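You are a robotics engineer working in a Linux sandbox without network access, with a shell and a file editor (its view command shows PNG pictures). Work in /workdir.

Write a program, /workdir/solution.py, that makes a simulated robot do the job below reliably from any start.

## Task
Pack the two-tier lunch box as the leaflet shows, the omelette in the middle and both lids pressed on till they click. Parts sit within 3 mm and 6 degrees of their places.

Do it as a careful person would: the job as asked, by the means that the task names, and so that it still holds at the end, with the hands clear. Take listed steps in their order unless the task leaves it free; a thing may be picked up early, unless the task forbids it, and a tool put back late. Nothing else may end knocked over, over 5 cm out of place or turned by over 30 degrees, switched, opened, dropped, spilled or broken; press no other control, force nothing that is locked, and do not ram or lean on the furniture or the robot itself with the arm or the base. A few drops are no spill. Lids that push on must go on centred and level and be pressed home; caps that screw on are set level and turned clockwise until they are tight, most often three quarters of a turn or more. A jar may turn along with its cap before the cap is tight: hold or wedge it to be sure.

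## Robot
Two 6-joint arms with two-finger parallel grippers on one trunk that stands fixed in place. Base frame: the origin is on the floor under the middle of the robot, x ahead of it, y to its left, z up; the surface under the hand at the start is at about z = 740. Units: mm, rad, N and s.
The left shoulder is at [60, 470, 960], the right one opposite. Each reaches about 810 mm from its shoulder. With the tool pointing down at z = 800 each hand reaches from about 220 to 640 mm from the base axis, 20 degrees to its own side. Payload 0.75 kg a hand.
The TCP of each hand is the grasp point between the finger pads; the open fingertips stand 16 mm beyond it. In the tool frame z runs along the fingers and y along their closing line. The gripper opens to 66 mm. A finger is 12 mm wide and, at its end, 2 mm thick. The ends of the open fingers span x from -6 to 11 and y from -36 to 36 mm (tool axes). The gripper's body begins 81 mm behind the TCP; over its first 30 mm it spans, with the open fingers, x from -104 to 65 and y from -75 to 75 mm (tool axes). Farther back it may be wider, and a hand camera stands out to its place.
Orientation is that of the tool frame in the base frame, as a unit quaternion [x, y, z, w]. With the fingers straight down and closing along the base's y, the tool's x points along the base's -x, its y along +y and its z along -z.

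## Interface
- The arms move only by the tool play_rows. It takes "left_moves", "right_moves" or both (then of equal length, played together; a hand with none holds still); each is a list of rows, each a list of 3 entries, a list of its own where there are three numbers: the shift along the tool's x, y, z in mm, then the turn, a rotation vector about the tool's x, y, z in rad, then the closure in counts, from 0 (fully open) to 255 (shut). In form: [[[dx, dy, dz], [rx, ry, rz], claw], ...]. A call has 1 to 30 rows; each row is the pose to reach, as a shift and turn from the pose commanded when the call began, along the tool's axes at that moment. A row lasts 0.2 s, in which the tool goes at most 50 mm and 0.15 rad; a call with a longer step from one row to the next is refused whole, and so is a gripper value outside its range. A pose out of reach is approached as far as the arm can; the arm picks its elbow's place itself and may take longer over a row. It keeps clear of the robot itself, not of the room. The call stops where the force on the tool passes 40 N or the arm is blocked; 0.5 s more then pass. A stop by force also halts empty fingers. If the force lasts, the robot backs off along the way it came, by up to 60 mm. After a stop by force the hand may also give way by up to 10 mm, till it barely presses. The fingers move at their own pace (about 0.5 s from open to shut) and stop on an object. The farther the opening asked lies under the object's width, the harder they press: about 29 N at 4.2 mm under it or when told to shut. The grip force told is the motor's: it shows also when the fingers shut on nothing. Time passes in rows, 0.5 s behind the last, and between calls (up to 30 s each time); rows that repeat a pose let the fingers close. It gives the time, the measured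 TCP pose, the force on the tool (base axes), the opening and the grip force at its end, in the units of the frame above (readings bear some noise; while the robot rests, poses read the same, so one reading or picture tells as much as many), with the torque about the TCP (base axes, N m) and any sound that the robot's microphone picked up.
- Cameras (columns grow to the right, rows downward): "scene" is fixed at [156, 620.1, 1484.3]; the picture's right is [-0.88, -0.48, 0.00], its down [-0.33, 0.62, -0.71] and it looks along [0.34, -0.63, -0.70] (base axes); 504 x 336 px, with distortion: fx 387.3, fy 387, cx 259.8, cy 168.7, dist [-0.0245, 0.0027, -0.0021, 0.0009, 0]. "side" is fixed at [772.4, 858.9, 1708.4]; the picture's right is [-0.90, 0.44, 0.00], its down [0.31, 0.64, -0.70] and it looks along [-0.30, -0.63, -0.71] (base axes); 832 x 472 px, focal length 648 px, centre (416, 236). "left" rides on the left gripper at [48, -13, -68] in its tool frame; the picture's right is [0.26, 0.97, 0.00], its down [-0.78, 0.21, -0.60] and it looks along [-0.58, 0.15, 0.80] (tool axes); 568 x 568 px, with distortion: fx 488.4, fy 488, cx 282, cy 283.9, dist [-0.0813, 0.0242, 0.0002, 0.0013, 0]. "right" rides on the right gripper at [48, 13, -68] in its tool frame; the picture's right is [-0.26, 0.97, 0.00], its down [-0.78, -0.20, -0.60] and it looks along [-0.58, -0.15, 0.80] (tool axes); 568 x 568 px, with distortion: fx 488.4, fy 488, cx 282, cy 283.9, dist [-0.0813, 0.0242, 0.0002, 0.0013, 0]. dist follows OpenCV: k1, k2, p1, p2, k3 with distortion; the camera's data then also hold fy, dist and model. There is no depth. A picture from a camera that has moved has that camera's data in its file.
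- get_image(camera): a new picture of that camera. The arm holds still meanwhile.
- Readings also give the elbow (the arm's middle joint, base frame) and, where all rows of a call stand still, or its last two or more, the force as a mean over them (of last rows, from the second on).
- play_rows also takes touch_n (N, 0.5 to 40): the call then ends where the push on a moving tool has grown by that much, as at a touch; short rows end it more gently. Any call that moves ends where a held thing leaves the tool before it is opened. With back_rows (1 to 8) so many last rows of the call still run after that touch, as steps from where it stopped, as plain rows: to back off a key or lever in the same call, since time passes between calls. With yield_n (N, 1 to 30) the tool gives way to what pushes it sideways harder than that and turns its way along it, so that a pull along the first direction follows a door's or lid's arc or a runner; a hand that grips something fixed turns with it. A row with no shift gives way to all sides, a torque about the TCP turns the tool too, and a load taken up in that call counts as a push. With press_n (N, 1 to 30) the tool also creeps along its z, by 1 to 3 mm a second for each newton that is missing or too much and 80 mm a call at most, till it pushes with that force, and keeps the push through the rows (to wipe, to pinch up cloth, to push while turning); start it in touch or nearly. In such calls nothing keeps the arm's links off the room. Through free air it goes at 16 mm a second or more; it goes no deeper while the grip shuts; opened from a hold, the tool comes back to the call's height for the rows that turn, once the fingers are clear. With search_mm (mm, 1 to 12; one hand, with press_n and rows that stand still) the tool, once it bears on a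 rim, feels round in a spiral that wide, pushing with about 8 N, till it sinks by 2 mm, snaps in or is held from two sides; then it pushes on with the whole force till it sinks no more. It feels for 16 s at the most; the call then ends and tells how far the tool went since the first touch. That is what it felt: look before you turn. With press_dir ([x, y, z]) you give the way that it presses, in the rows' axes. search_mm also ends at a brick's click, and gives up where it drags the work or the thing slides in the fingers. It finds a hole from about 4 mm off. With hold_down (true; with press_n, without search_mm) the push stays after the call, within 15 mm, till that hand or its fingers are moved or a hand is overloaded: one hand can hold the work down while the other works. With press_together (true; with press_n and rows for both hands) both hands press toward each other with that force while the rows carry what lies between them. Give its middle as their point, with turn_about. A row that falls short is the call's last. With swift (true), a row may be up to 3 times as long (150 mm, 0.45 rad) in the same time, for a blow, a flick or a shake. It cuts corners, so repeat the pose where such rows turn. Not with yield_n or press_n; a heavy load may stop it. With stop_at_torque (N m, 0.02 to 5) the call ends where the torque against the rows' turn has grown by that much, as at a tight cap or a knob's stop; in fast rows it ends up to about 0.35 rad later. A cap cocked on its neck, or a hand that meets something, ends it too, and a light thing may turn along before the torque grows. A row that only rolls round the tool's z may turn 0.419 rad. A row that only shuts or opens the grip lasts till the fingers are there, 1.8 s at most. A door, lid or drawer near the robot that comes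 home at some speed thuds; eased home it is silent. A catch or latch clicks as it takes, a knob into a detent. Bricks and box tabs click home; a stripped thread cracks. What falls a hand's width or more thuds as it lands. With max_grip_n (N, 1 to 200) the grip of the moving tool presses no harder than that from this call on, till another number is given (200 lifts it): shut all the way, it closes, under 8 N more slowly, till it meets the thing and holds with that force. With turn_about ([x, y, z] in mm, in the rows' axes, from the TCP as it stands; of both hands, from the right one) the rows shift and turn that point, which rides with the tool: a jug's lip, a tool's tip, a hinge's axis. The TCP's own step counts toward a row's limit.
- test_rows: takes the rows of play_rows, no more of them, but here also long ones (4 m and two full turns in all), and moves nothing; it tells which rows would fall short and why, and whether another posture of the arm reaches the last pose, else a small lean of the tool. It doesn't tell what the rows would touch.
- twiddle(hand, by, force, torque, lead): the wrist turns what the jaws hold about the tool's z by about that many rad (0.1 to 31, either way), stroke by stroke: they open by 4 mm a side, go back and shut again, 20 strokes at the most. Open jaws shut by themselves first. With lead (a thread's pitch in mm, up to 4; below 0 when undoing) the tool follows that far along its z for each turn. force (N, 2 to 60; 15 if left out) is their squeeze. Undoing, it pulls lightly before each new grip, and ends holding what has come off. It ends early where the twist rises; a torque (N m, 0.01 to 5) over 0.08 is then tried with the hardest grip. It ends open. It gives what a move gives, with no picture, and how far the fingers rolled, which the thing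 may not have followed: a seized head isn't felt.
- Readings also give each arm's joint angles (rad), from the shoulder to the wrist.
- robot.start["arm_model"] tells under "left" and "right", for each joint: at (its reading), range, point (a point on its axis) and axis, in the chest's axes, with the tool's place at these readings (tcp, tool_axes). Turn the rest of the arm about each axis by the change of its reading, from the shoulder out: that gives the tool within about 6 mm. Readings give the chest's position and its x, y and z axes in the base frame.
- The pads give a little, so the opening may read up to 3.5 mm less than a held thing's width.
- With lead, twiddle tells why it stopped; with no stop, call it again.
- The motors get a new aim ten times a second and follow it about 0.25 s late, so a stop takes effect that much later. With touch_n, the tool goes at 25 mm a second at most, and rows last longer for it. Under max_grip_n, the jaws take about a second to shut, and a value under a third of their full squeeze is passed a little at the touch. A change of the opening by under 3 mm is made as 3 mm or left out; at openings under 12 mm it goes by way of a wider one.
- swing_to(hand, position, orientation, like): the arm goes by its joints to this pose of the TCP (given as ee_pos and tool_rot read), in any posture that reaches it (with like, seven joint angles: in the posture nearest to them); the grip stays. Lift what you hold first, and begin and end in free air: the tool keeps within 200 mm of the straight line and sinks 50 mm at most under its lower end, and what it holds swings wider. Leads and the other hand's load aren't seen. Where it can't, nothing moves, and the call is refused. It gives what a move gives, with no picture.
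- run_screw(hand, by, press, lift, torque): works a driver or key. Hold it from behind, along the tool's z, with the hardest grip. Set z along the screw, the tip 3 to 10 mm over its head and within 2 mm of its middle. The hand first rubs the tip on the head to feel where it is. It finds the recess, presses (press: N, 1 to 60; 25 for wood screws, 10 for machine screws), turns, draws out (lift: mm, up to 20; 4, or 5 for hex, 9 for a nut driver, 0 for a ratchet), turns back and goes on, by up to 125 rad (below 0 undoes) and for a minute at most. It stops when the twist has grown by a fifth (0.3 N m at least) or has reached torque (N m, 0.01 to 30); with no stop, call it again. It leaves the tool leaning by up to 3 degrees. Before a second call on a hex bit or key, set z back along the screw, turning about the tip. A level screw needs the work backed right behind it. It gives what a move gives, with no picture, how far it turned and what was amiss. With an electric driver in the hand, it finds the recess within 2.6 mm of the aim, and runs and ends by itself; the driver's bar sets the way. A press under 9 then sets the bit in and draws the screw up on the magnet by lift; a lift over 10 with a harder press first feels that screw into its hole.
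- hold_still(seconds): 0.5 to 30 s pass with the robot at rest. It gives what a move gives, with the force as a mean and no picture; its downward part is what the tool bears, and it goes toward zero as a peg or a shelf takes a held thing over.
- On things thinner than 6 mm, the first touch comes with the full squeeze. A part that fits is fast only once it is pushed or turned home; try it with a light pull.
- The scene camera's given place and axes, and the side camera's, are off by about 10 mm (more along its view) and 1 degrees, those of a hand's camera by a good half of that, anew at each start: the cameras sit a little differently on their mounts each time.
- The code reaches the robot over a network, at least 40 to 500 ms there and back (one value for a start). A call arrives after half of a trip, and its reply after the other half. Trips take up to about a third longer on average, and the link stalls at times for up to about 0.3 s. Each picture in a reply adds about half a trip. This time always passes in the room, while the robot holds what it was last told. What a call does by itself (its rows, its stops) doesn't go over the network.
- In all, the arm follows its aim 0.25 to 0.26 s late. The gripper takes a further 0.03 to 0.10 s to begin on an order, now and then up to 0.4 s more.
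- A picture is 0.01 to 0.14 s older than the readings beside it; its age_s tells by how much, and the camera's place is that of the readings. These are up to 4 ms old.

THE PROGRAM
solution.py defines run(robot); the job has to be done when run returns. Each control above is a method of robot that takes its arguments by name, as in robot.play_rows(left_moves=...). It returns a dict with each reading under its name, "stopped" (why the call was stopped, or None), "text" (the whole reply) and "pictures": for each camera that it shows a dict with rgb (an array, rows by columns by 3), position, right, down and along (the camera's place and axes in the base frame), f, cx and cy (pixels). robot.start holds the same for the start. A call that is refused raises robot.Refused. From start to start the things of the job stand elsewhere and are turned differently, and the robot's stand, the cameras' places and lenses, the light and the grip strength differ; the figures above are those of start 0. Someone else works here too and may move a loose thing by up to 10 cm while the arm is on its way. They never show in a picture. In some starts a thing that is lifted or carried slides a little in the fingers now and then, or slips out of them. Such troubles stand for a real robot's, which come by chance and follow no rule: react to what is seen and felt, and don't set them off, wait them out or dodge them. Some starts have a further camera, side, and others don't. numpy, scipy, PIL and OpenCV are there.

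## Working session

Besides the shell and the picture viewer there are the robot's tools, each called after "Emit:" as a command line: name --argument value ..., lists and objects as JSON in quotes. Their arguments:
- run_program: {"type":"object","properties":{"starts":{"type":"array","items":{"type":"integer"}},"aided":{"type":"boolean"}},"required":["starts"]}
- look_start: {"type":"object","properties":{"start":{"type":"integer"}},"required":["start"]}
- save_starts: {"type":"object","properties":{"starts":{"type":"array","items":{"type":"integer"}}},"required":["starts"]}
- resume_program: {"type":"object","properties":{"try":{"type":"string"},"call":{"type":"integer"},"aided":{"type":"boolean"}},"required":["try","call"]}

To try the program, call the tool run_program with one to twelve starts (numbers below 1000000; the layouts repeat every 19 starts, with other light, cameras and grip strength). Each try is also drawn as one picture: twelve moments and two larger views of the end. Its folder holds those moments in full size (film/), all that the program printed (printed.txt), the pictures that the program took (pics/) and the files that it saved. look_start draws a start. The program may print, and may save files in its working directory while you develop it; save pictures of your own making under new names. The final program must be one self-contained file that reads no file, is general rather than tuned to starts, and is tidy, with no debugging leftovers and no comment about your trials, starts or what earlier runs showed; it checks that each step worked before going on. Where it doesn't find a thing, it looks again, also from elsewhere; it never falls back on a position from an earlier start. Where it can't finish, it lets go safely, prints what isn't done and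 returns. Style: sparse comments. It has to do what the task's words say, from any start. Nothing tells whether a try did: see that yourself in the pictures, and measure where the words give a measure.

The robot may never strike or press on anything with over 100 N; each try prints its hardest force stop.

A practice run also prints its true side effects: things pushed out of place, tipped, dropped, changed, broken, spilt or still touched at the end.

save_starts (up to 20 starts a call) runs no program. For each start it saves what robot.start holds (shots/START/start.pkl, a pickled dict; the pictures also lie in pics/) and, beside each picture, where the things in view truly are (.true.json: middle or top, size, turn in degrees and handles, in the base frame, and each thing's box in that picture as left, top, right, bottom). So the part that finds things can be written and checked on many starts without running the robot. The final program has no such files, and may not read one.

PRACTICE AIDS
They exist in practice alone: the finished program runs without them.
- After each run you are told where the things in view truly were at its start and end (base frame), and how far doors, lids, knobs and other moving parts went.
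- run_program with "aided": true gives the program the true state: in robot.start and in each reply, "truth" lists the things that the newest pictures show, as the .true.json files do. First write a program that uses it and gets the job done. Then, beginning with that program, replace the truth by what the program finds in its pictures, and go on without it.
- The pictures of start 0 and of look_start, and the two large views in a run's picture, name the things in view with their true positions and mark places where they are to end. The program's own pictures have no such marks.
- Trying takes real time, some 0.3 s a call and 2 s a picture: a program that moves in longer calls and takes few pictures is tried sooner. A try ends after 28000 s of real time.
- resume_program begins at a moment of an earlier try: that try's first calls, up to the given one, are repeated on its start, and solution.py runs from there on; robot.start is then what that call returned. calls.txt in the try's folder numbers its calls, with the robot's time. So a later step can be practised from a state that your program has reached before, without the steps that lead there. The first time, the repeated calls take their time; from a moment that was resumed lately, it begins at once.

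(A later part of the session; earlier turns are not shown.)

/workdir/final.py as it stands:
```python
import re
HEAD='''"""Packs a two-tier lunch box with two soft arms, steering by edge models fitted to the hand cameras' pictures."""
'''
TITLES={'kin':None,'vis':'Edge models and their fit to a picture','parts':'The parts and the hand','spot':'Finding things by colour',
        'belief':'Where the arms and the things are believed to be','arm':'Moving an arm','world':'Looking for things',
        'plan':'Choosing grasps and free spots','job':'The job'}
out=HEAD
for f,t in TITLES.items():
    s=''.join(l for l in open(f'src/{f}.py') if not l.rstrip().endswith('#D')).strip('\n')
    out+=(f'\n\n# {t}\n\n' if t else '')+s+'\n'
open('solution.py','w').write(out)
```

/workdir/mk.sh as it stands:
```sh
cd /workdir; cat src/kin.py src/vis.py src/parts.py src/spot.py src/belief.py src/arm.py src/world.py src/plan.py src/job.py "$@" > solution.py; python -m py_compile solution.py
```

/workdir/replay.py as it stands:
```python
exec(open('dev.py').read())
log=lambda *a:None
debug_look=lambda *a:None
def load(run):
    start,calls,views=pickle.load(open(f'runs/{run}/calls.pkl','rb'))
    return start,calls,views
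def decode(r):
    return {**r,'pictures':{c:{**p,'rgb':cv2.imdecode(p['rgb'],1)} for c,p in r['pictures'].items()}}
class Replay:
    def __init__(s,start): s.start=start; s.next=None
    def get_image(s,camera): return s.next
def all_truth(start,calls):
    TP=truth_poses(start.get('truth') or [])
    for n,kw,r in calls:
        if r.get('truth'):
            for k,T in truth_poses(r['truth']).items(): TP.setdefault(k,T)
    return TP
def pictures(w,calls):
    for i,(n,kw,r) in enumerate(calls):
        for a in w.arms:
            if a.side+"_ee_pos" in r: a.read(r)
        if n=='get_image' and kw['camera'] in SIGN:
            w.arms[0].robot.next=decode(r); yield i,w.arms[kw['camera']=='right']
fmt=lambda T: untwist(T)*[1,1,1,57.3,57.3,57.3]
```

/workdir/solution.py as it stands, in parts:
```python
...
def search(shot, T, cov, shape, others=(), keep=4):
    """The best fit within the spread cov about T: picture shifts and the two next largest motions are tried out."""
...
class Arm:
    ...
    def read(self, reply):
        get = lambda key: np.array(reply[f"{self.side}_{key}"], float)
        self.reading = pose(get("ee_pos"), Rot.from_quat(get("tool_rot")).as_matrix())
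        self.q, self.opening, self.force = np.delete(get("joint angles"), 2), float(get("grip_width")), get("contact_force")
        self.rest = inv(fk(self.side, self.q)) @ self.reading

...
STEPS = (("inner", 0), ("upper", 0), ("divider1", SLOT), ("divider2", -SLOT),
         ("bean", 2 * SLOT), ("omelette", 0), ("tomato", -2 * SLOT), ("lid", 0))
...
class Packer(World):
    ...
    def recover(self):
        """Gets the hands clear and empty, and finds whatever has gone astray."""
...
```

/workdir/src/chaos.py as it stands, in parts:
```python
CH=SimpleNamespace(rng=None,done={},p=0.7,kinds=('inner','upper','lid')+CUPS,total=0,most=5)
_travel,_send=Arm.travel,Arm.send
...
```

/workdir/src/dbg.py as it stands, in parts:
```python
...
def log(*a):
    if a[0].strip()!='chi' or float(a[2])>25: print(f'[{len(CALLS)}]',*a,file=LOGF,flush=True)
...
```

```bash
cd /workdir && cp -r src old/src_v12 && cp solution.py old/final_b.py && cat > src/exp12.py <<'EOF'

CH.kinds=('inner',); STEPS=STEPS[:1]
_travel2=Arm.travel
def travel2(s,T,floor):
    if CH.rng is None: CH.rng=np.random.default_rng(int(abs(s.robot.start['left_ee_pos'][0])*10+abs(s.robot.start['right_ee_pos'][1])*1000))
    s.drop=None
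    if s.held and s.held.kind=='inner' and not CH.total and T[2,3]>800: s.drop=CH.rng.uniform(.3,1); CH.total=1
    _travel(s,T,floor)
Arm.travel=travel2; Packer.push=_push
def persist(self, step, *args):
    for attempt in range(4):
        try:
            if attempt: self.recover()
            step(*args); return True
        except self.troubles as trouble: print(f"Trouble: {trouble}."); log('TROUBLE', trouble)
    return False
Packer.persist=persist
EOF
sh mk.sh src/dbg.py src/chaos.py src/exp12.py
```

```text
(no output)
```

Emit:
run_program --starts '[1,3,5,6,7,9,12,14]' --aided true

```text
start 1: the program ran to its end; ended at 407 s after 185 calls; force stops 0; side effects: none; picture: runs/031_start1/film.png
truly, at the start (base frame, mm): rice tier middle [517.0, -118.0, 761.0], turned 83.0 degrees; upper tier middle [434.0, 225.0, 756.0], turned -165.0 degrees; divider middle [307.0, 33.0, 770.0], turned 173.0 degrees; divider middle [302.0, -8.0, 770.0], turned 173.0 degrees; bean cup middle [395.0, -164.0, 761.0], turned 64.0 degrees; omelette cup middle [239.0, -274.0, 761.0], turned 48.0 degrees; tomato cup middle [409.0, -35.0, 761.0], turned -139.0 degrees; inner lid middle [440.0, 107.0, 749.0], turned -174.0 degrees; lunch box lid middle [384.0, -318.0, 754.0], turned -136.0 degrees; divider rack middle [305.0, 12.0, 751.0], turned -97.0 degrees; filter spout middle [325.0, 328.0, 811.0], turned -90.0 degrees; filter housing middle [500.0, 375.0, 805.0], turned 90.0 degrees; spout stand middle [325.0, 375.0, 753.0], turned -90.0 degrees; leaflet middle [716.0, -138.0, 873.0], turned -95.0 degrees; brass flame ring middle [365.0, -730.0, 747.0], turned 90.0 degrees; cartridge stopper middle [325.0, 415.0, 771.0], turned 90.0 degrees
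truly, at the end (base frame, mm): rice tier middle [396.0, 10.0, 761.0], turned 75.0 degrees; upper tier middle [434.0, 225.0, 756.0], turned -165.0 degrees; divider middle [306.0, 32.0, 770.0], turned 173.0 degrees; divider middle [302.0, -8.0, 770.0], turned 173.0 degrees; bean cup middle [395.0, -164.0, 761.0], turned 64.0 degrees; omelette cup middle [239.0, -274.0, 761.0], turned 48.0 degrees; tomato cup middle [285.0, -122.0, 761.0], turned -135.0 degrees; inner lid middle [396.0, 10.0, 785.0], turned 75.0 degrees; lunch box lid middle [384.0, -318.0, 754.0], turned -136.0 degrees; filter spout middle [325.0, 328.0, 811.0], turned -90.0 degrees; cartridge stopper middle [325.0, 415.0, 771.0], turned 90.0 degrees; spout stand middle [325.0, 375.0, 753.0], turned -90.0 degrees; filter housing middle [500.0, 375.0, 805.0], turned 90.0 degrees; water filter base middle [454.0, 560.0, 769.0], turned -90.0 degrees; divider rack middle [305.0, 12.0, 751.0], turned -97.0 degrees
Trouble: dropped on purpose.
The lunch box is packed.

start 3: the program ran to its end; ended at 395 s after 172 calls; force stops 0; side effects: none; picture: runs/031_start3/film.png
truly, at the start (base frame, mm): rice tier middle [519.0, -28.0, 761.0], turned -16.0 degrees; upper tier middle [601.0, 251.0, 756.0], turned 112.0 degrees; divider middle [438.0, 216.0, 770.0], turned -173.0 degrees; divider middle [443.0, 175.0, 770.0], turned -173.0 degrees; bean cup middle [465.0, -288.0, 761.0], turned -50.0 degrees; omelette cup middle [362.0, 19.0, 761.0], turned 135.0 degrees; tomato cup middle [381.0, -109.0, 761.0], turned 158.0 degrees; inner lid middle [531.0, 103.0, 749.0], turned 179.0 degrees; lunch box lid middle [606.0, -249.0, 754.0], turned -64.0 degrees; divider rack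 middle [441.0, 196.0, 751.0], turned -83.0 degrees; filter spout middle [425.0, 378.0, 811.0], turned -90.0 degrees; spout stand middle [425.0, 425.0, 753.0], turned -90.0 degrees
truly, at the end (base frame, mm): rice tier middle [352.0, 34.0, 761.0], turned 90.0 degrees; upper tier middle [601.0, 251.0, 756.0], turned 112.0 degrees; divider middle [438.0, 216.0, 770.0], turned -173.0 degrees; divider middle [443.0, 175.0, 770.0], turned -173.0 degrees; bean cup middle [465.0, -288.0, 761.0], turned -50.0 degrees; omelette cup middle [467.0, -178.0, 761.0], turned 113.0 degrees; tomato cup middle [381.0, -109.0, 761.0], turned 158.0 degrees; inner lid middle [352.0, 34.0, 785.0], turned 90.0 degrees; lunch box lid middle [606.0, -249.0, 754.0], turned -64.0 degrees; filter spout middle [425.0, 378.0, 811.0], turned -90.0 degrees; cartridge stopper middle [425.0, 465.0, 771.0], turned 90.0 degrees; spout stand middle [425.0, 425.0, 753.0], turned -90.0 degrees; divider rack middle [441.0, 196.0, 751.0], turned -83.0 degrees; filter housing middle [600.0, 425.0, 805.0], turned 90.0 degrees; water filter base middle [554.0, 610.0, 769.0], turned -90.0 degrees
Trouble: dropped on purpose.
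The lunch box is packed.

start 5: the program ran to its end; ended at 475 s after 224 calls; force stops 0; side effects: none; picture: runs/031_start5/film.png
truly, at the start (base frame, mm): rice tier middle [504.0, 16.0, 761.0], turned 93.0 degrees; upper tier middle [600.0, 374.0, 756.0], turned -97.0 degrees; divider middle [508.0, 261.0, 770.0], turned 151.0 degrees; divider middle [487.0, 224.0, 770.0], turned 151.0 degrees; bean cup middle [415.0, 26.0, 761.0], turned 171.0 degrees; omelette cup middle [381.0, 110.0, 761.0], turned 35.0 degrees; tomato cup middle [333.0, -27.0, 761.0], turned -3.0 degrees; inner lid middle [613.0, 174.0, 749.0], turned 96.0 degrees; lunch box lid middle [631.0, -100.0, 754.0], turned -72.0 degrees; divider rack middle [497.0, 243.0, 751.0], turned -119.0 degrees; filter spout middle [425.0, 528.0, 811.0], turned -90.0 degrees
truly, at the end (base frame, mm): rice tier middle [364.0, 21.0, 761.0], turned 90.0 degrees; upper tier middle [600.0, 374.0, 756.0], turned -97.0 degrees; divider middle [508.0, 261.0, 770.0], turned 151.0 degrees; divider middle [487.0, 224.0, 770.0], turned 151.0 degrees; bean cup middle [370.0, 222.0, 761.0], turned -180.0 degrees; omelette cup middle [450.0, 142.0, 761.0], turned 90.0 degrees; tomato cup middle [431.0, -119.0, 761.0], turned -45.0 degrees; inner lid middle [364.0, 21.0, 785.0], turned 90.0 degrees; lunch box lid middle [631.0, -100.0, 754.0], turned -72.0 degrees; filter spout middle [425.0, 528.0, 811.0], turned -90.0 degrees; divider rack middle [497.0, 243.0, 751.0], turned -119.0 degrees; brass flame ring middle [465.0, -530.0, 747.0], turned 90.0 degrees; spout stand middle [425.0, 575.0, 753.0], turned -90.0 degrees; cartridge stopper middle [425.0, 615.0, 771.0], turned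 90.0 degrees; burner head middle [465.0, -625.0, 755.0], turned 90.0 degrees; filter housing middle [600.0, 575.0, 805.0], turned 90.0 degrees
Trouble: dropped on purpose.
The lunch box is packed.

start 6: the program ran to its end; ended at 334 s after 139 calls; force stops 0; side effects: none; picture: runs/031_start6/film.png
truly, at the start (base frame, mm): rice tier middle [583.0, -23.0, 761.0], turned -14.0 degrees; upper tier middle [533.0, 316.0, 756.0], turned 172.0 degrees; divider middle [317.0, 169.0, 770.0], turned -177.0 degrees; divider middle [319.0, 127.0, 770.0], turned -177.0 degrees; bean cup middle [300.0, -103.0, 761.0], turned -160.0 degrees; omelette cup middle [399.0, -30.0, 761.0], turned 22.0 degrees; tomato cup middle [607.0, -138.0, 761.0], turned -109.0 degrees; inner lid middle [530.0, 185.0, 749.0], turned -158.0 degrees; lunch box lid middle [520.0, -262.0, 754.0], turned 83.0 degrees; divider rack middle [318.0, 148.0, 751.0], turned -87.0 degrees
truly, at the end (base frame, mm): rice tier middle [305.0, -23.0, 761.0], turned -90.0 degrees; upper tier middle [533.0, 316.0, 756.0], turned 172.0 degrees; divider middle [317.0, 169.0, 770.0], turned -177.0 degrees; divider middle [319.0, 127.0, 770.0], turned -177.0 degrees; bean cup middle [322.0, -203.0, 761.0], turned -157.0 degrees; omelette cup middle [399.0, -30.0, 761.0], turned 22.0 degrees; tomato cup middle [607.0, -138.0, 761.0], turned -109.0 degrees; inner lid middle [305.0, -23.0, 785.0], turned 90.0 degrees; lunch box lid middle [520.0, -262.0, 754.0], turned 83.0 degrees; filter spout middle [375.0, 428.0, 811.0], turned -90.0 degrees; spout stand middle [375.0, 475.0, 753.0], turned -90.0 degrees; cartridge stopper middle [375.0, 515.0, 771.0], turned 90.0 degrees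; divider rack middle [318.0, 148.0, 751.0], turned -87.0 degrees; filter housing middle [550.0, 475.0, 805.0], turned 90.0 degrees; brass flame ring middle [415.0, -630.0, 747.0], turned 90.0 degrees; water filter base middle [504.0, 660.0, 769.0], turned -90.0 degrees
Trouble: dropped on purpose.
The lunch box is packed.

start 7: the program ran to its end; ended at 359 s after 153 calls; force stops 0; side effects: none; picture: runs/031_start7/film.png
truly, at the start (base frame, mm): rice tier middle [500.0, 80.0, 761.0], turned 170.0 degrees; upper tier middle [571.0, 411.0, 756.0], turned -165.0 degrees; divider middle [306.0, 279.0, 770.0], turned 169.0 degrees; divider middle [298.0, 237.0, 770.0], turned 169.0 degrees; bean cup middle [403.0, -71.0, 761.0], turned 37.0 degrees; omelette cup middle [303.0, 95.0, 761.0], turned -167.0 degrees; tomato cup middle [511.0, -21.0, 761.0], turned -115.0 degrees; inner lid middle [488.0, 193.0, 749.0], turned -179.0 degrees; lunch box lid middle [475.0, -228.0, 754.0], turned -60.0 degrees; divider rack middle [302.0, 258.0, 751.0], turned -101.0 degrees; filter spout middle [375.0, 478.0, 811.0], turned -90.0 degrees
truly, at the end (base frame, mm): rice tier middle [357.0, 6.0, 761.0], turned 44.0 degrees; upper tier middle [571.0, 411.0, 756.0], turned -165.0 degrees; divider middle [306.0, 279.0, 770.0], turned 169.0 degrees; divider middle [298.0, 237.0, 770.0], turned 169.0 degrees; bean cup middle [403.0, -71.0, 761.0], turned 37.0 degrees; omelette cup middle [303.0, 95.0, 761.0], turned -167.0 degrees; tomato cup middle [511.0, -21.0, 761.0], turned -115.0 degrees; inner lid middle [357.0, 6.0, 785.0], turned 44.0 degrees; lunch box lid middle [475.0, -228.0, 754.0], turned -60.0 degrees; filter spout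 middle [375.0, 478.0, 811.0], turned -90.0 degrees; divider rack middle [302.0, 258.0, 751.0], turned -101.0 degrees; spout stand middle [375.0, 525.0, 753.0], turned -90.0 degrees; cartridge stopper middle [375.0, 565.0, 771.0], turned 90.0 degrees; brass flame ring middle [415.0, -580.0, 747.0], turned 90.0 degrees; filter housing middle [550.0, 525.0, 805.0], turned 90.0 degrees; burner head middle [415.0, -675.0, 755.0], turned 90.0 degrees
Trouble: the inner isn't where it was.
Trouble: dropped on purpose.
The lunch box is packed.

start 9: the program ran to its end; ended at 314 s after 145 calls; force stops 0; side effects: none; picture: runs/031_start9/film.png
truly, at the start (base frame, mm): rice tier middle [556.0, 82.0, 761.0], turned 13.0 degrees; upper tier middle [557.0, 358.0, 756.0], turned -165.0 degrees; divider middle [334.0, 248.0, 770.0], turned -152.0 degrees; divider middle [354.0, 211.0, 770.0], turned -152.0 degrees; bean cup middle [494.0, -69.0, 761.0], turned -81.0 degrees; omelette cup middle [508.0, -212.0, 761.0], turned 81.0 degrees; tomato cup middle [353.0, -170.0, 761.0], turned 14.0 degrees; inner lid middle [346.0, 104.0, 749.0], turned 0.0 degrees; lunch box lid middle [425.0, -219.0, 754.0], turned -90.0 degrees; divider rack middle [344.0, 230.0, 751.0], turned -62.0 degrees; filter spout middle [375.0, 428.0, 811.0], turned -90.0 degrees
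truly, at the end (base frame, mm): rice tier middle [363.0, -1.0, 761.0], turned 0.0 degrees; upper tier middle [557.0, 358.0, 756.0], turned -165.0 degrees; divider middle [334.0, 248.0, 770.0], turned -152.0 degrees; divider middle [354.0, 211.0, 770.0], turned -152.0 degrees; bean cup middle [494.0, -69.0, 761.0], turned -81.0 degrees; omelette cup middle [508.0, -212.0, 761.0], turned 81.0 degrees; tomato cup middle [353.0, -170.0, 761.0], turned 14.0 degrees; inner lid middle [363.0, -1.0, 785.0], turned 1.0 degrees; lunch box lid middle [425.0, -219.0, 754.0], turned -90.0 degrees; filter spout middle [375.0, 428.0, 811.0], turned -90.0 degrees; divider rack middle [344.0, 230.0, 751.0], turned -62.0 degrees; spout stand middle [375.0, 475.0, 753.0], turned -90.0 degrees; cartridge stopper middle [375.0, 515.0, 771.0], turned 90.0 degrees; filter housing middle [550.0, 475.0, 805.0], turned 90.0 degrees; water filter base middle [504.0, 660.0, 769.0], turned -90.0 degrees
Trouble: dropped on purpose.
The lunch box is packed.

start 12: the program ran to its end; ended at 334 s after 132 calls; force stops 0; side effects: none; picture: runs/031_start12/film.png
truly, at the start (base frame, mm): rice tier middle [466.0, 11.0, 761.0], turned -63.0 degrees; upper tier middle [553.0, 248.0, 756.0], turned 1.0 degrees; divider middle [389.0, 284.0, 770.0], turned 163.0 degrees; divider middle [377.0, 244.0, 770.0], turned 163.0 degrees; bean cup middle [354.0, -222.0, 761.0], turned -98.0 degrees; omelette cup middle [422.0, -195.0, 761.0], turned 71.0 degrees; tomato cup middle [319.0, -85.0, 761.0], turned -177.0 degrees; inner lid middle [492.0, 155.0, 749.0], turned -177.0 degrees; lunch box lid middle [597.0, -178.0, 754.0], turned 76.0 degrees; divider rack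 middle [383.0, 264.0, 751.0], turned -107.0 degrees; filter spout middle [375.0, 428.0, 811.0], turned -90.0 degrees
truly, at the end (base frame, mm): rice tier middle [369.0, 4.0, 761.0], turned -30.0 degrees; upper tier middle [553.0, 248.0, 756.0], turned 1.0 degrees; divider middle [389.0, 284.0, 770.0], turned 163.0 degrees; divider middle [377.0, 244.0, 770.0], turned 163.0 degrees; bean cup middle [354.0, -222.0, 761.0], turned -98.0 degrees; omelette cup middle [422.0, -195.0, 761.0], turned 71.0 degrees; tomato cup middle [319.0, -85.0, 761.0], turned -177.0 degrees; inner lid middle [369.0, 4.0, 785.0], turned 150.0 degrees; lunch box lid middle [597.0, -178.0, 754.0], turned 76.0 degrees; filter spout middle [375.0, 428.0, 811.0], turned -90.0 degrees; divider rack middle [383.0, 264.0, 751.0], turned -107.0 degrees; spout stand middle [375.0, 475.0, 753.0], turned -90.0 degrees; cartridge stopper middle [375.0, 515.0, 771.0], turned 90.0 degrees; filter housing middle [550.0, 475.0, 805.0], turned 90.0 degrees; brass flame ring middle [415.0, -630.0, 747.0], turned 90.0 degrees; water filter base middle [504.0, 660.0, 769.0], turned -90.0 degrees
Trouble: the inner isn't where it was.
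Trouble: dropped on purpose.
The lunch box is packed.

start 14: the program ran to its end; ended at 319 s after 137 calls; force stops 0; side effects: none; picture: runs/031_start14/film.png
truly, at the start (base frame, mm): rice tier middle [361.0, 74.0, 761.0], turned -153.0 degrees; upper tier middle [524.0, 98.0, 756.0], turned 93.0 degrees; divider middle [300.0, 368.0, 770.0], turned 176.0 degrees; divider middle [297.0, 326.0, 770.0], turned 176.0 degrees; bean cup middle [486.0, -146.0, 761.0], turned -126.0 degrees; omelette cup middle [343.0, 231.0, 761.0], turned 50.0 degrees; tomato cup middle [346.0, -155.0, 761.0], turned -9.0 degrees; inner lid middle [487.0, 290.0, 749.0], turned -14.0 degrees; lunch box lid middle [501.0, -48.0, 754.0], turned 177.0 degrees; divider rack middle [298.0, 347.0, 751.0], turned -94.0 degrees
truly, at the end (base frame, mm): rice tier middle [267.0, -21.0, 761.0], turned 90.0 degrees; upper tier middle [524.0, 98.0, 756.0], turned 93.0 degrees; divider middle [300.0, 368.0, 770.0], turned 176.0 degrees; divider middle [297.0, 326.0, 770.0], turned 176.0 degrees; bean cup middle [486.0, -146.0, 761.0], turned -126.0 degrees; omelette cup middle [343.0, 231.0, 761.0], turned 50.0 degrees; tomato cup middle [346.0, -155.0, 761.0], turned -9.0 degrees; inner lid middle [267.0, -21.0, 785.0], turned -90.0 degrees; lunch box lid middle [501.0, -48.0, 754.0], turned 177.0 degrees; divider rack middle [298.0, 347.0, 751.0], turned -94.0 degrees; filter spout middle [325.0, 528.0, 811.0], turned -90.0 degrees; brass flame ring middle [365.0, -530.0, 747.0], turned 90.0 degrees; spout stand middle [325.0, 575.0, 753.0], turned -90.0 degrees; cartridge stopper middle [325.0, 615.0, 771.0], turned 90.0 degrees; filter housing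 middle [500.0, 575.0, 805.0], turned 90.0 degrees; burner head middle [365.0, -625.0, 755.0], turned 90.0 degrees
Trouble: dropped on purpose.
The lunch box is packed.
```

```bash
cd /workdir && python final.py && cmp solution.py old/final_b.py && python - <<'EOF'
import ast,collections,re
s=open('solution.py').read(); t=ast.parse(s); compile(s,'s','exec')
words=collections.Counter(re.findall(r'[A-Za-z_]\w*',s))
defs=[n.name for n in ast.walk(t) if isinstance(n,(ast.FunctionDef,ast.ClassDef))]+[n.id for n in ast.walk(t) if isinstance(n,ast.Name) and isinstance(n.ctx,ast.Store)]+[a.arg for n in ast.walk(t) if isinstance(n,ast.arguments) for a in n.args]
print('unused:',sorted({d for d in defs if words[d]<2}))
print([l for l in s.split('\n') if re.search(r'#D|\blog\(|open\(|debug|truth|pickle',l) and 'np.log' not in l])
EOF
sed -n 1,24p solution.py; grep -n "^#\|  # " solution.py; cat t_final.py | head -30
```

```text
unused: ['run']
[]
"""Packs a two-tier lunch box with two soft arms, steering by edge models fitted to the hand cameras' pictures."""
import contextlib
import itertools
from collections import namedtuple
from types import SimpleNamespace

import numpy as np
import cv2
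from scipy.spatial import ConvexHull
from scipy.spatial.transform import Rotation as Rot

SIGN = {"left": -1.0, "right": 1.0}
FLANGE = np.array([[0.0, 0, 1], [0, 1, 0], [-1, 0, 0]])
UPPER, CRANK, FORE, HAND = np.hypot(300.0, 60.0), np.arctan2(60.0, 300.0), 300.0, 199.75


def rx(a):
    c, s = np.cos(a), np.sin(a)
    return np.array([[1, 0, 0], [0, c, -s], [0, s, c]])


def ry(a):
    c, s = np.cos(a), np.sin(a)
    return np.array([[c, 0, s], [0, 1, 0], [-s, 0, c]])
106:# Edge models and their fit to a picture
282:    # The step is placed on plain pixel values, where blur doesn't pull it to the dark side.
354:    # A rim's two edges are easily mixed up, so neighbouring fits get their chance.
363:# The parts and the hand
480:# Finding things by colour
579:# Where the arms and the things are believed to be
708:# Moving an arm
923:# Looking for things
1094:# Choosing grasps and free spots
1279:# The job
exec(open('replay.py').read())
import glob
np.set_printoptions(precision=1,suppress=True,linewidth=200)
verbose='-v' in sys.argv
allo=[]
for d in sorted(sum([glob.glob(f'runs/{p}*') for p in sys.argv[1:]],[])):
    try: start,calls,views=load(d[5:])
    except Exception: continue
    hist={}; up=None
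    for i,(n,kw,r) in enumerate(calls):
        tr={t['name']:t for t in r.get('truth') or []}
        if 'upper tier' in tr: up=tr['upper tier']
        if up is None or up['centre'][2]<795 or up['centre'][2]>805: continue
        for c in ('bean','omelette','tomato'):
            t=tr.get(c+' cup')
            if t and 'upper tier' in tr and abs(t['centre'][2]-811)<1.5:
                v=rz(-np.radians(up['yaw']))@(np.array(t['centre'])-up['centre'])
                v[0]=abs(v[0])-53.7 if c!='omelette' else v[0]
                if abs(v[0])<10 and abs(v[1])<10: hist.setdefault(c,[]).append((i+1,*v[:2].round(1)))
    if verbose:
        for c,h in hist.items(): print(c,[(a,float(b),float(e)) for k,(a,b,e) in enumerate(h) if k==0 or h[k-1][1:]!=(b,e)])
    o={c:np.array(h)[-4:,1:].mean(0) for c,h in hist.items()}
    allo+=[(np.linalg.norm(v),d[5:],c,v) for c,v in o.items()]
allo.sort(key=lambda a:-a[0]); print(len(allo),'median %.1f'%np.median([a[0] for a in allo]))
for a in allo[:12]: print('%.1f'%a[0],*a[1:])
```

Emit:
run_program --starts '[110,111,112,113,114,115,116,117,118,119]'

```text
start 110: the program ran to its end; ended at 917 s after 453 calls; force stops 0; side effects: none; picture: runs/032_start110/film.png
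truly, at the start (base frame, mm): rice tier middle [463.0, 95.0, 761.0], turned -3.0 degrees; upper tier middle [598.0, 308.0, 756.0], turned 175.0 degrees; divider middle [455.0, 269.0, 770.0], turned 155.0 degrees; divider middle [437.0, 231.0, 770.0], turned 155.0 degrees; bean cup middle [366.0, -118.0, 761.0], turned -115.0 degrees; omelette cup middle [507.0, -118.0, 761.0], turned 109.0 degrees; tomato cup middle [515.0, -238.0, 761.0], turned -43.0 degrees; inner lid middle [640.0, 92.0, 749.0], turned -98.0 degrees; lunch box lid middle [624.0, -113.0, 754.0], turned -89.0 degrees; divider rack middle [446.0, 250.0, 751.0], turned -115.0 degrees; filter spout middle [425.0, 428.0, 811.0], turned -90.0 degrees; spout stand middle [425.0, 475.0, 753.0], turned -90.0 degrees
truly, at the end (base frame, mm): rice tier middle [357.0, 30.0, 761.0], turned -91.0 degrees; upper tier middle [358.0, 30.0, 802.0], turned 89.0 degrees; divider middle [358.0, 57.0, 811.0], turned 179.0 degrees; divider middle [357.0, 3.0, 811.0], turned 179.0 degrees; bean cup middle [357.0, -24.0, 811.0], turned -91.0 degrees; tomato cup middle [358.0, 84.0, 811.0], turned 89.0 degrees; inner lid middle [357.0, 30.0, 785.0], turned 89.0 degrees; lunch box lid middle [358.0, 30.0, 825.0], turned -91.0 degrees; filter spout middle [425.0, 428.0, 811.0], turned -90.0 degrees; divider rack middle [447.0, 250.0, 751.0], turned -115.0 degrees; spout stand middle [425.0, 475.0, 753.0], turned -90.0 degrees; cartridge stopper middle [425.0, 515.0, 771.0], turned 90.0 degrees; filter housing middle [600.0, 475.0, 805.0], turned 90.0 degrees; brass flame ring middle [465.0, -630.0, 747.0], turned 90.0 degrees
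The lunch box is packed.

start 111: the program ran to its end; ended at 692 s after 373 calls; force stops 0; side effects: none; picture: runs/032_start111/film.png
truly, at the start (base frame, mm): rice tier middle [525.0, 30.0, 761.0], turned 27.0 degrees; upper tier middle [539.0, 287.0, 756.0], turned 31.0 degrees; divider middle [328.0, 237.0, 770.0], turned 176.0 degrees; divider middle [325.0, 195.0, 770.0], turned 176.0 degrees; bean cup middle [302.0, -66.0, 761.0], turned -79.0 degrees; omelette cup middle [369.0, -68.0, 761.0], turned -169.0 degrees; tomato cup middle [427.0, -155.0, 761.0], turned 148.0 degrees; inner lid middle [502.0, 147.0, 749.0], turned -175.0 degrees; lunch box lid middle [526.0, -199.0, 754.0], turned -104.0 degrees; divider rack middle [327.0, 216.0, 751.0], turned -94.0 degrees; filter spout middle [375.0, 428.0, 811.0], turned -90.0 degrees
truly, at the end (base frame, mm): rice tier middle [363.0, 35.0, 761.0], turned 0.0 degrees; upper tier middle [363.0, 35.0, 802.0], turned 1.0 degrees; divider middle [337.0, 36.0, 811.0], turned 91.0 degrees; divider middle [391.0, 36.0, 811.0], turned 91.0 degrees; bean cup middle [416.0, 36.0, 811.0], turned -90.0 degrees; omelette cup middle [363.0, 35.0, 811.0], turned -179.0 degrees; tomato cup middle [310.0, 35.0, 811.0], turned 91.0 degrees; inner lid middle [363.0, 35.0, 785.0], turned -179.0 degrees; lunch box lid middle [363.0, 35.0, 825.0], turned -179.0 degrees; filter spout middle [375.0, 428.0, 811.0], turned -90.0 degrees; divider rack middle [326.0, 216.0, 751.0], turned -94.0 degrees; spout stand middle [375.0, 475.0, 753.0], turned -90.0 degrees; cartridge stopper middle [375.0, 515.0, 771.0], turned 90.0 degrees; filter housing middle [550.0, 475.0, 805.0], turned 90.0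 degrees; brass flame ring middle [415.0, -630.0, 747.0], turned 90.0 degrees; water filter base middle [504.0, 660.0, 769.0], turned -90.0 degrees
The lunch box is packed.

start 112: the program ran to its end; ended at 687 s after 399 calls; force stops 0; side effects: none; picture: runs/032_start112/film.png
truly, at the start (base frame, mm): rice tier middle [526.0, 19.0, 761.0], turned -12.0 degrees; upper tier middle [608.0, 325.0, 756.0], turned -117.0 degrees; divider middle [324.0, 203.0, 770.0], turned -147.0 degrees; divider middle [347.0, 167.0, 770.0], turned -147.0 degrees; bean cup middle [303.0, -39.0, 761.0], turned 149.0 degrees; omelette cup middle [362.0, -270.0, 761.0], turned -4.0 degrees; tomato cup middle [290.0, -225.0, 761.0], turned 109.0 degrees; inner lid middle [510.0, 121.0, 749.0], turned 174.0 degrees; lunch box lid middle [435.0, -134.0, 754.0], turned -121.0 degrees; divider rack middle [335.0, 185.0, 751.0], turned -57.0 degrees; filter spout middle [375.0, 428.0, 811.0], turned -90.0 degrees; spout stand middle [375.0, 475.0, 753.0], turned -90.0 degrees
truly, at the end (base frame, mm): rice tier middle [357.0, 24.0, 761.0], turned -30.0 degrees; upper tier middle [357.0, 24.0, 802.0], turned -30.0 degrees; bean cup middle [311.0, 50.0, 811.0], turned -120.0 degrees; omelette cup middle [357.0, 24.0, 811.0], turned 60.0 degrees; tomato cup middle [403.0, -4.0, 811.0], turned 60.0 degrees; inner lid middle [357.0, 24.0, 785.0], turned 150.0 degrees; lunch box lid middle [357.0, 24.0, 825.0], turned -30.0 degrees; filter spout middle [375.0, 428.0, 811.0], turned -90.0 degrees; spout stand middle [375.0, 475.0, 753.0], turned -90.0 degrees; divider rack middle [336.0, 185.0, 751.0], turned -56.0 degrees; cartridge stopper middle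 [375.0, 515.0, 771.0], turned 90.0 degrees; filter housing middle [550.0, 475.0, 805.0], turned 90.0 degrees; brass flame ring middle [415.0, -630.0, 747.0], turned 90.0 degrees; water filter base middle [504.0, 660.0, 769.0], turned -90.0 degrees
Trouble: the lid isn't where it was.
The lunch box is packed.

start 113: the program ran to its end; ended at 699 s after 381 calls; force stops 0; side effects: none; picture: runs/032_start113/film.png
truly, at the start (base frame, mm): rice tier middle [499.0, -49.0, 761.0], turned 86.0 degrees; upper tier middle [520.0, 316.0, 756.0], turned -120.0 degrees; divider middle [337.0, 162.0, 770.0], turned 163.0 degrees; divider middle [325.0, 121.0, 770.0], turned 163.0 degrees; bean cup middle [420.0, -15.0, 761.0], turned -19.0 degrees; omelette cup middle [315.0, -107.0, 761.0], turned 177.0 degrees; tomato cup middle [315.0, -14.0, 761.0], turned 133.0 degrees; inner lid middle [523.0, 132.0, 749.0], turned 19.0 degrees; lunch box lid middle [367.0, -212.0, 754.0], turned 6.0 degrees; divider rack middle [331.0, 141.0, 751.0], turned -107.0 degrees; filter spout middle [375.0, 428.0, 811.0], turned -90.0 degrees
truly, at the end (base frame, mm): rice tier middle [304.0, -30.0, 761.0], turned 90.0 degrees; upper tier middle [304.0, -30.0, 802.0], turned -91.0 degrees; divider middle [305.0, -3.0, 811.0], turned 179.0 degrees; divider middle [305.0, -57.0, 811.0], turned 179.0 degrees; bean cup middle [306.0, 24.0, 811.0], turned -1.0 degrees; omelette cup middle [305.0, -30.0, 811.0], turned 180.0 degrees; tomato cup middle [304.0, -84.0, 811.0], turned 179.0 degrees; inner lid middle [304.0, -30.0, 785.0], turned -91.0 degrees; lunch box lid middle [304.0, -30.0, 825.0], turned 89.0 degrees; filter spout middle [375.0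, 428.0, 811.0], turned -90.0 degrees; spout stand middle [375.0, 475.0, 753.0], turned -90.0 degrees; cartridge stopper middle [375.0, 515.0, 771.0], turned 90.0 degrees; divider rack middle [331.0, 141.0, 751.0], turned -107.0 degrees; filter housing middle [550.0, 475.0, 805.0], turned 90.0 degrees; brass flame ring middle [415.0, -630.0, 747.0], turned 90.0 degrees; water filter base middle [504.0, 660.0, 769.0], turned -90.0 degrees
The lunch box is packed.

start 114: the program ran to its end; ended at 606 s after 358 calls; force stops 0; side effects: none; picture: runs/032_start114/film.png
truly, at the start (base frame, mm): rice tier middle [552.0, -45.0, 761.0], turned -129.0 degrees; upper tier middle [523.0, 299.0, 756.0], turned 74.0 degrees; divider middle [377.0, 281.0, 770.0], turned 177.0 degrees; divider middle [375.0, 239.0, 770.0], turned 177.0 degrees; bean cup middle [400.0, -12.0, 761.0], turned -163.0 degrees; omelette cup middle [365.0, -127.0, 761.0], turned 177.0 degrees; tomato cup middle [568.0, -193.0, 761.0], turned -32.0 degrees; inner lid middle [495.0, 104.0, 749.0], turned 176.0 degrees; lunch box lid middle [434.0, -307.0, 754.0], turned 134.0 degrees; divider rack middle [376.0, 260.0, 751.0], turned -93.0 degrees; filter spout middle [375.0, 428.0, 811.0], turned -90.0 degrees
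truly, at the end (base frame, mm): rice tier middle [307.0, 19.0, 761.0], turned -90.0 degrees; upper tier middle [307.0, 19.0, 802.0], turned 89.0 degrees; divider middle [307.0, -8.0, 811.0], turned 179.0 degrees; divider middle [308.0, 46.0, 811.0], turned 179.0 degrees; bean cup middle [308.0, 72.0, 811.0], turned 89.0 degrees; omelette cup middle [307.0, 20.0, 811.0], turned 180.0 degrees; tomato cup middle [307.0, -35.0, 811.0], turned -1.0 degrees; inner lid middle [307.0, 19.0, 785.0], turned 89.0 degrees; lunch box lid middle [307.0, 19.0, 825.0], turned 89.0 degrees; filter spout middle [375.0, 428.0, 811.0], turned -90.0 degrees; divider rack middle [377.0, 259.0, 751.0], turned -93.0 degrees; spout stand middle [375.0, 475.0, 753.0], turned -90.0 degrees; cartridge stopper middle [375.0, 515.0, 771.0], turned 90.0 degrees; filter housing middle [550.0, 475.0, 805.0], turned 90.0 degrees; brass flame ring middle [415.0, -630.0, 747.0], turned 90.0 degrees; water filter base middle [504.0, 660.0, 769.0], turned -90.0 degrees
The lunch box is packed.

start 115: the program ran to its end; ended at 770 s after 427 calls; force stops 0; side effects: none; picture: runs/032_start115/film.png
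truly, at the start (base frame, mm): rice tier middle [517.0, -118.0, 761.0], turned 83.0 degrees; upper tier middle [434.0, 225.0, 756.0], turned -165.0 degrees; divider middle [307.0, 33.0, 770.0], turned 173.0 degrees; divider middle [302.0, -8.0, 770.0], turned 173.0 degrees; bean cup middle [395.0, -164.0, 761.0], turned 64.0 degrees; omelette cup middle [239.0, -274.0, 761.0], turned 48.0 degrees; tomato cup middle [409.0, -35.0, 761.0], turned -139.0 degrees; inner lid middle [440.0, 107.0, 749.0], turned -174.0 degrees; lunch box lid middle [384.0, -318.0, 754.0], turned -136.0 degrees; divider rack middle [305.0, 12.0, 751.0], turned -97.0 degrees; filter spout middle [325.0, 328.0, 811.0], turned -90.0 degrees; filter housing middle [500.0, 375.0, 805.0], turned 90.0 degrees; spout stand middle [325.0, 375.0, 753.0], turned -90.0 degrees; leaflet middle [716.0, -138.0, 873.0], turned -95.0 degrees; brass flame ring middle [365.0, -730.0, 747.0], turned 90.0 degrees
truly, at the end (base frame, mm): rice tier middle [394.0, 11.0, 761.0], turned 75.0 degrees; upper tier middle [395.0, 11.0, 802.0], turned 75.0 degrees; divider middle [388.0, -15.0, 811.0], turned 164.0 degrees; divider middle [403.0, 37.0, 811.0], turned 164.0 degrees; bean cup middle [381.0, -41.0, 811.0], turned 75.0 degrees; omelette cup middle [395.0, 11.0, 811.0], turned 74.0 degrees; tomato cup middle [409.0, 63.0, 811.0], turned 164.0 degrees; inner lid middle [394.0, 11.0, 785.0], turned 74.0 degrees; lunch box lid middle [395.0, 11.0, 825.0], turned -106.0 degrees; filter spout middle [325.0, 328.0, 811.0], turned -90.0 degrees; spout stand middle [325.0, 375.0, 753.0], turned -90.0 degrees; filter housing middle [500.0, 375.0, 805.0], turned 90.0 degrees; divider rack middle [304.0,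 9.0, 751.0], turned -97.0 degrees
Trouble: the tomato isn't where it was.
The lunch box is packed.

start 116: the program ran to its end; ended at 797 s after 443 calls; force stops 0; side effects: none; picture: runs/032_start116/film.png
truly, at the start (base frame, mm): rice tier middle [552.0, -133.0, 761.0], turned -48.0 degrees; upper tier middle [562.0, 240.0, 756.0], turned 101.0 degrees; divider middle [410.0, 165.0, 770.0], turned -151.0 degrees; divider middle [430.0, 128.0, 770.0], turned -151.0 degrees; bean cup middle [689.0, -284.0, 761.0], turned 158.0 degrees; omelette cup middle [526.0, 19.0, 761.0], turned -8.0 degrees; tomato cup middle [403.0, -109.0, 761.0], turned 24.0 degrees; inner lid middle [621.0, 100.0, 749.0], turned 178.0 degrees; lunch box lid middle [471.0, -272.0, 754.0], turned 3.0 degrees; divider rack middle [420.0, 147.0, 751.0], turned -61.0 degrees; filter spout middle [475.0, 378.0, 811.0], turned -90.0 degrees
truly, at the end (base frame, mm): rice tier middle [384.0, -4.0, 761.0], turned 89.0 degrees; upper tier middle [384.0, -3.0, 802.0], turned 89.0 degrees; divider middle [385.0, 24.0, 811.0], turned 179.0 degrees; divider middle [384.0, -30.0, 811.0], turned 179.0 degrees; bean cup middle [384.0, -57.0, 811.0], turned -91.0 degrees; omelette cup middle [384.0, -2.0, 811.0], turned -91.0 degrees; tomato cup middle [385.0, 50.0, 811.0], turned 89.0 degrees; inner lid middle [384.0, -4.0, 785.0], turned 89.0 degrees; lunch box lid middle [384.0, -3.0, 825.0], turned 89.0 degrees; filter spout middle [475.0, 378.0, 811.0], turned -90.0 degrees; divider rack middle [419.0, 148.0, 751.0], turned -61.0 degrees; filter housing middle [650.0, 425.0, 805.0], turned 90.0 degrees
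Trouble: the right arm: stopped in row 4 (right hand): the held thing left the tool; the commanded pose is now the measured one.
The lunch box is packed.

start 117: the program ran to its end; ended at 654 s after 385 calls; force stops 0; side effects: none; picture: runs/032_start117/film.png
truly, at the start (base frame, mm): rice tier middle [519.0, -28.0, 761.0], turned -16.0 degrees; upper tier middle [601.0, 251.0, 756.0], turned 112.0 degrees; divider middle [438.0, 216.0, 770.0], turned -173.0 degrees; divider middle [443.0, 175.0, 770.0], turned -173.0 degrees; bean cup middle [465.0, -288.0, 761.0], turned -50.0 degrees; omelette cup middle [362.0, 19.0, 761.0], turned 135.0 degrees; tomato cup middle [381.0, -109.0, 761.0], turned 158.0 degrees; inner lid middle [531.0, 103.0, 749.0], turned 179.0 degrees; lunch box lid middle [606.0, -249.0, 754.0], turned -64.0 degrees; divider rack middle [441.0, 196.0, 751.0], turned -83.0 degrees; filter spout middle [425.0, 378.0, 811.0], turned -90.0 degrees
truly, at the end (base frame, mm): rice tier middle [354.0, 35.0, 761.0], turned 90.0 degrees; upper tier middle [354.0, 35.0, 802.0], turned 90.0 degrees; divider middle [355.0, 8.0, 811.0], turned -180.0 degrees; divider middle [354.0, 62.0, 811.0], turned -180.0 degrees; bean cup middle [355.0, -18.0, 811.0], turned 1.0 degrees; omelette cup middle [355.0, 35.0, 811.0], turned -180.0 degrees; tomato cup middle [354.0, 88.0, 811.0], turned -180.0 degrees; inner lid middle [354.0, 35.0, 785.0], turned 90.0 degrees; lunch box lid middle [354.0, 35.0, 825.0], turned -90.0 degrees; filter spout middle [425.0, 378.0, 811.0], turned -90.0 degrees; cartridge stopper middle [425.0, 465.0, 771.0], turned 90.0 degrees; spout stand middle [425.0, 425.0, 753.0], turned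 -90.0 degrees; divider rack middle [441.0, 196.0, 751.0], turned -83.0 degrees; filter housing middle [600.0, 425.0, 805.0], turned 90.0 degrees; water filter base middle [554.0, 610.0, 769.0], turned -90.0 degrees
The lunch box is packed.

start 118: the program ran to its end; ended at 1077 s after 540 calls; force stops 0; side effects: none; picture: runs/032_start118/film.png
truly, at the start (base frame, mm): rice tier middle [513.0, -52.0, 761.0], turned 79.0 degrees; upper tier middle [625.0, 291.0, 756.0], turned -2.0 degrees; divider middle [436.0, 205.0, 770.0], turned 157.0 degrees; divider middle [419.0, 167.0, 770.0], turned 157.0 degrees; bean cup middle [361.0, 76.0, 761.0], turned 138.0 degrees; omelette cup middle [386.0, -174.0, 761.0], turned 155.0 degrees; tomato cup middle [346.0, -277.0, 761.0], turned -78.0 degrees; inner lid middle [606.0, 142.0, 749.0], turned 171.0 degrees; lunch box lid middle [637.0, -101.0, 754.0], turned -86.0 degrees; divider rack middle [428.0, 186.0, 751.0], turned -113.0 degrees; filter spout middle [425.0, 378.0, 811.0], turned -90.0 degrees; spout stand middle [425.0, 425.0, 753.0], turned -90.0 degrees; cartridge stopper middle [425.0, 465.0, 771.0], turned 90.0 degrees; filter housing middle [600.0, 425.0, 805.0], turned 90.0 degrees
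truly, at the end (base frame, mm): rice tier middle [356.0, 2.0, 761.0], turned 90.0 degrees; upper tier middle [356.0, 2.0, 802.0], turned -90.0 degrees; divider middle [356.0, 29.0, 811.0], turned -180.0 degrees; divider middle [356.0, -25.0, 811.0], turned -180.0 degrees; bean cup middle [355.0, -52.0, 811.0], turned 180.0 degrees; omelette cup middle [356.0, 2.0, 811.0], turned -180.0 degrees; tomato cup middle [356.0, 55.0, 811.0], turned 0.0 degrees; inner lid middle [356.0, 2.0, 785.0], turned 90.0 degrees; lunch box lid middle [356.0, 2.0, 825.0], turned -90.0 degrees; filter spout middle [425.0, 378.0, 811.0], turned -90.0 degrees; cartridge stopper middle [425.0, 465.0, 771.0], turned 90.0 degrees; spout stand middle [425.0, 425.0, 753.0], turned -90.0 degrees; divider rack middle [429.0, 185.0, 751.0], turned -115.0 degrees; filter housing middle [600.0, 425.0, 805.0], turned 90.0 degrees
Trouble: the right arm: stopped in row 6 (right hand): the held thing left the tool; the commanded pose is now the measured one.
Trouble: the fingers met something at the lid.
The lunch box is packed.

start 119: the program ran to its end; ended at 909 s after 506 calls; force stops 0; side effects: none; picture: runs/032_start119/film.png
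truly, at the start (base frame, mm): rice tier middle [504.0, 16.0, 761.0], turned 93.0 degrees; upper tier middle [600.0, 375.0, 756.0], turned -97.0 degrees; divider middle [508.0, 261.0, 770.0], turned 151.0 degrees; divider middle [487.0, 225.0, 770.0], turned 151.0 degrees; bean cup middle [415.0, 27.0, 761.0], turned 171.0 degrees; omelette cup middle [381.0, 110.0, 761.0], turned 35.0 degrees; tomato cup middle [333.0, -27.0, 761.0], turned -3.0 degrees; inner lid middle [613.0, 175.0, 749.0], turned 96.0 degrees; lunch box lid middle [632.0, -100.0, 754.0], turned -72.0 degrees; divider rack middle [497.0, 243.0, 751.0], turned -119.0 degrees
truly, at the end (base frame, mm): rice tier middle [403.0, 0.0, 761.0], turned 45.0 degrees; upper tier middle [403.0, 0.0, 802.0], turned -135.0 degrees; divider middle [385.0, -19.0, 811.0], turned 135.0 degrees; divider middle [423.0, 19.0, 811.0], turned 136.0 degrees; bean cup middle [440.0, 39.0, 811.0], turned -135.0 degrees; omelette cup middle [404.0, -1.0, 811.0], turned -45.0 degrees; tomato cup middle [366.0, -38.0, 811.0], turned 135.0 degrees; inner lid middle [403.0, 0.0, 785.0], turned 45.0 degrees; lunch box lid middle [403.0, 0.0, 825.0], turned -135.0 degrees; filter spout middle [425.0, 528.0, 811.0], turned -90.0 degrees; divider rack middle [498.0, 243.0, 751.0], turned -119.0 degrees; brass flame ring middle [465.0, -530.0, 747.0], turned 90.0 degrees; spout stand middle [425.0, 575.0, 753.0], turned -90.0 degrees; cartridge stopper middle [425.0, 615.0, 771.0], turned 90.0 degrees; burner head middle [465.0, -625.0, 755.0], turned 90.0 degrees; filter housing middle [600.0, 575.0, 805.0], turned 90.0 degrees
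Trouble: the bean isn't where it was.
Trouble: the left arm: stopped in row 4 (left hand): the held thing left the tool; the commanded pose is now the measured one.
The lunch box is packed.
```

```bash
cd /workdir && python - <<'EOF'
import numpy as np
E={110:((357,30,-91),(357,30,89),(358,30,89),(358,30,-91),[(358,57,179),(357,3,179)],[(357,-24,-91),None,(358,84,89)]),
111:((363,35,0),(363,35,-179),(363,35,1),(363,35,-179),[(337,36,91),(391,36,91)],[(416,36,-90),(363,35,-179),(310,35,91)]),
112:((357,24,-30),(357,24,150),(357,24,-30),(357,24,-30),[],[(311,50,-120),(357,24,60),(403,-4,60)]),
113:((304,-30,90),(304,-30,-91),(304,-30,-91),(304,-30,89),[(305,-3,179),(305,-57,179)],[(306,24,-1),(305,-30,180),(304,-84,179)]),
114:((307,19,-90),(307,19,89),(307,19,89),(307,19,89),[(307,-8,179),(308,46,179)],[(308,72,89),(307,20,180),(307,-35,-1)]),
115:((394,11,75),(394,11,74),(395,11,75),(395,11,-106),[(388,-15,164),(403,37,164)],[(381,-41,75),(395,11,74),(409,63,164)]),
116:((384,-4,89),(384,-4,89),(384,-3,89),(384,-3,89),[(385,24,179),(384,-30,179)],[(384,-57,-91),(384,-2,-91),(385,50,89)]),
117:((354,35,90),(354,35,90),(354,35,90),(354,35,-90),[(355,8,180),(354,62,180)],[(355,-18,1),(355,35,180),(354,88,180)]),
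118:((356,2,90),(356,2,90),(356,2,-90),(356,2,-90),[(356,29,180),(356,-25,180)],[(355,-52,180),(356,2,180),(356,55,0)]),
119:((403,0,45),(403,0,45),(403,0,-135),(403,0,-135),[(385,-19,135),(423,19,136)],[(440,39,-135),(404,-1,-45),(366,-38,135)])}
for s,(r,i,u,l,d,c) in E.items():
    out=[]
    for p,ref,x in [(i,r,0),(u,i,0),(l,u,0)]+[(k,u,26.85) for k in d]+[(k,u,x) for k,x in zip(c,(53.7,0,53.7)) if k]:
        a=np.radians(ref[2]); v=np.subtract(p[:2],ref[:2]); al,ac=v@[np.cos(a),np.sin(a)],v@[-np.sin(a),np.cos(a)]
        out.append((np.hypot(abs(al)-x,ac),abs((p[2]-ref[2]+45)%90-45)))
    print(s,'max mm %.1f deg %d'%tuple(np.max(out,0)))
EOF
for s in 110 111 112 113 114 115 116 117 118 119; do echo -n "$s:$(grep -c -i 'snap\|click' runs/032_start$s/calls.txt) "; done; echo; tail -3 runs/032_start110/calls.txt | cut -c1-200; ls runs/032_start110/pics | tail -24 | tr '\n' ' '; echo; ls runs/032_start112/pics | grep png | tail -24 | tr '\n' ' '
```

```text
110 max mm 1.0 deg 0
111 max mm 1.7 deg 1
112 max mm 1.3 deg 0
113 max mm 1.5 deg 1
114 max mm 1.0 deg 1
115 max mm 1.1 deg 1
116 max mm 1.0 deg 0
117 max mm 1.2 deg 1
118 max mm 1.0 deg 0
119 max mm 1.4 deg 1
110:0 111:0 112:0 113:0 114:0 115:0 116:0 117:0 118:0 119:0 
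451 908.1 s get_image
452 912.1 s play_rows
453 916.7 s play_rows
464_right.json 464_right.png 466_right.json 466_right.png 474_right.json 474_right.png 478_right.json 478_right.png 479_left.json 479_left.png 482_right.json 482_right.png 483_left.json 483_left.png 491_right.json 491_right.png 492_left.json 492_left.png 497_right.json 497_right.png 501_left.json 501_left.png 502_right.json 502_right.png 
363_left.png 364_right.png 368_right.png 372_right.png 374_right.png 381_right.png 384_right.png 386_right.png 392_right.png 397_right.png 404_right.png 407_right.png 410_right.png 412_right.png 419_right.png 423_right.png 424_left.png 427_right.png 428_left.png 434_right.png 435_left.png 440_right.png 444_left.png 445_right.png 
```

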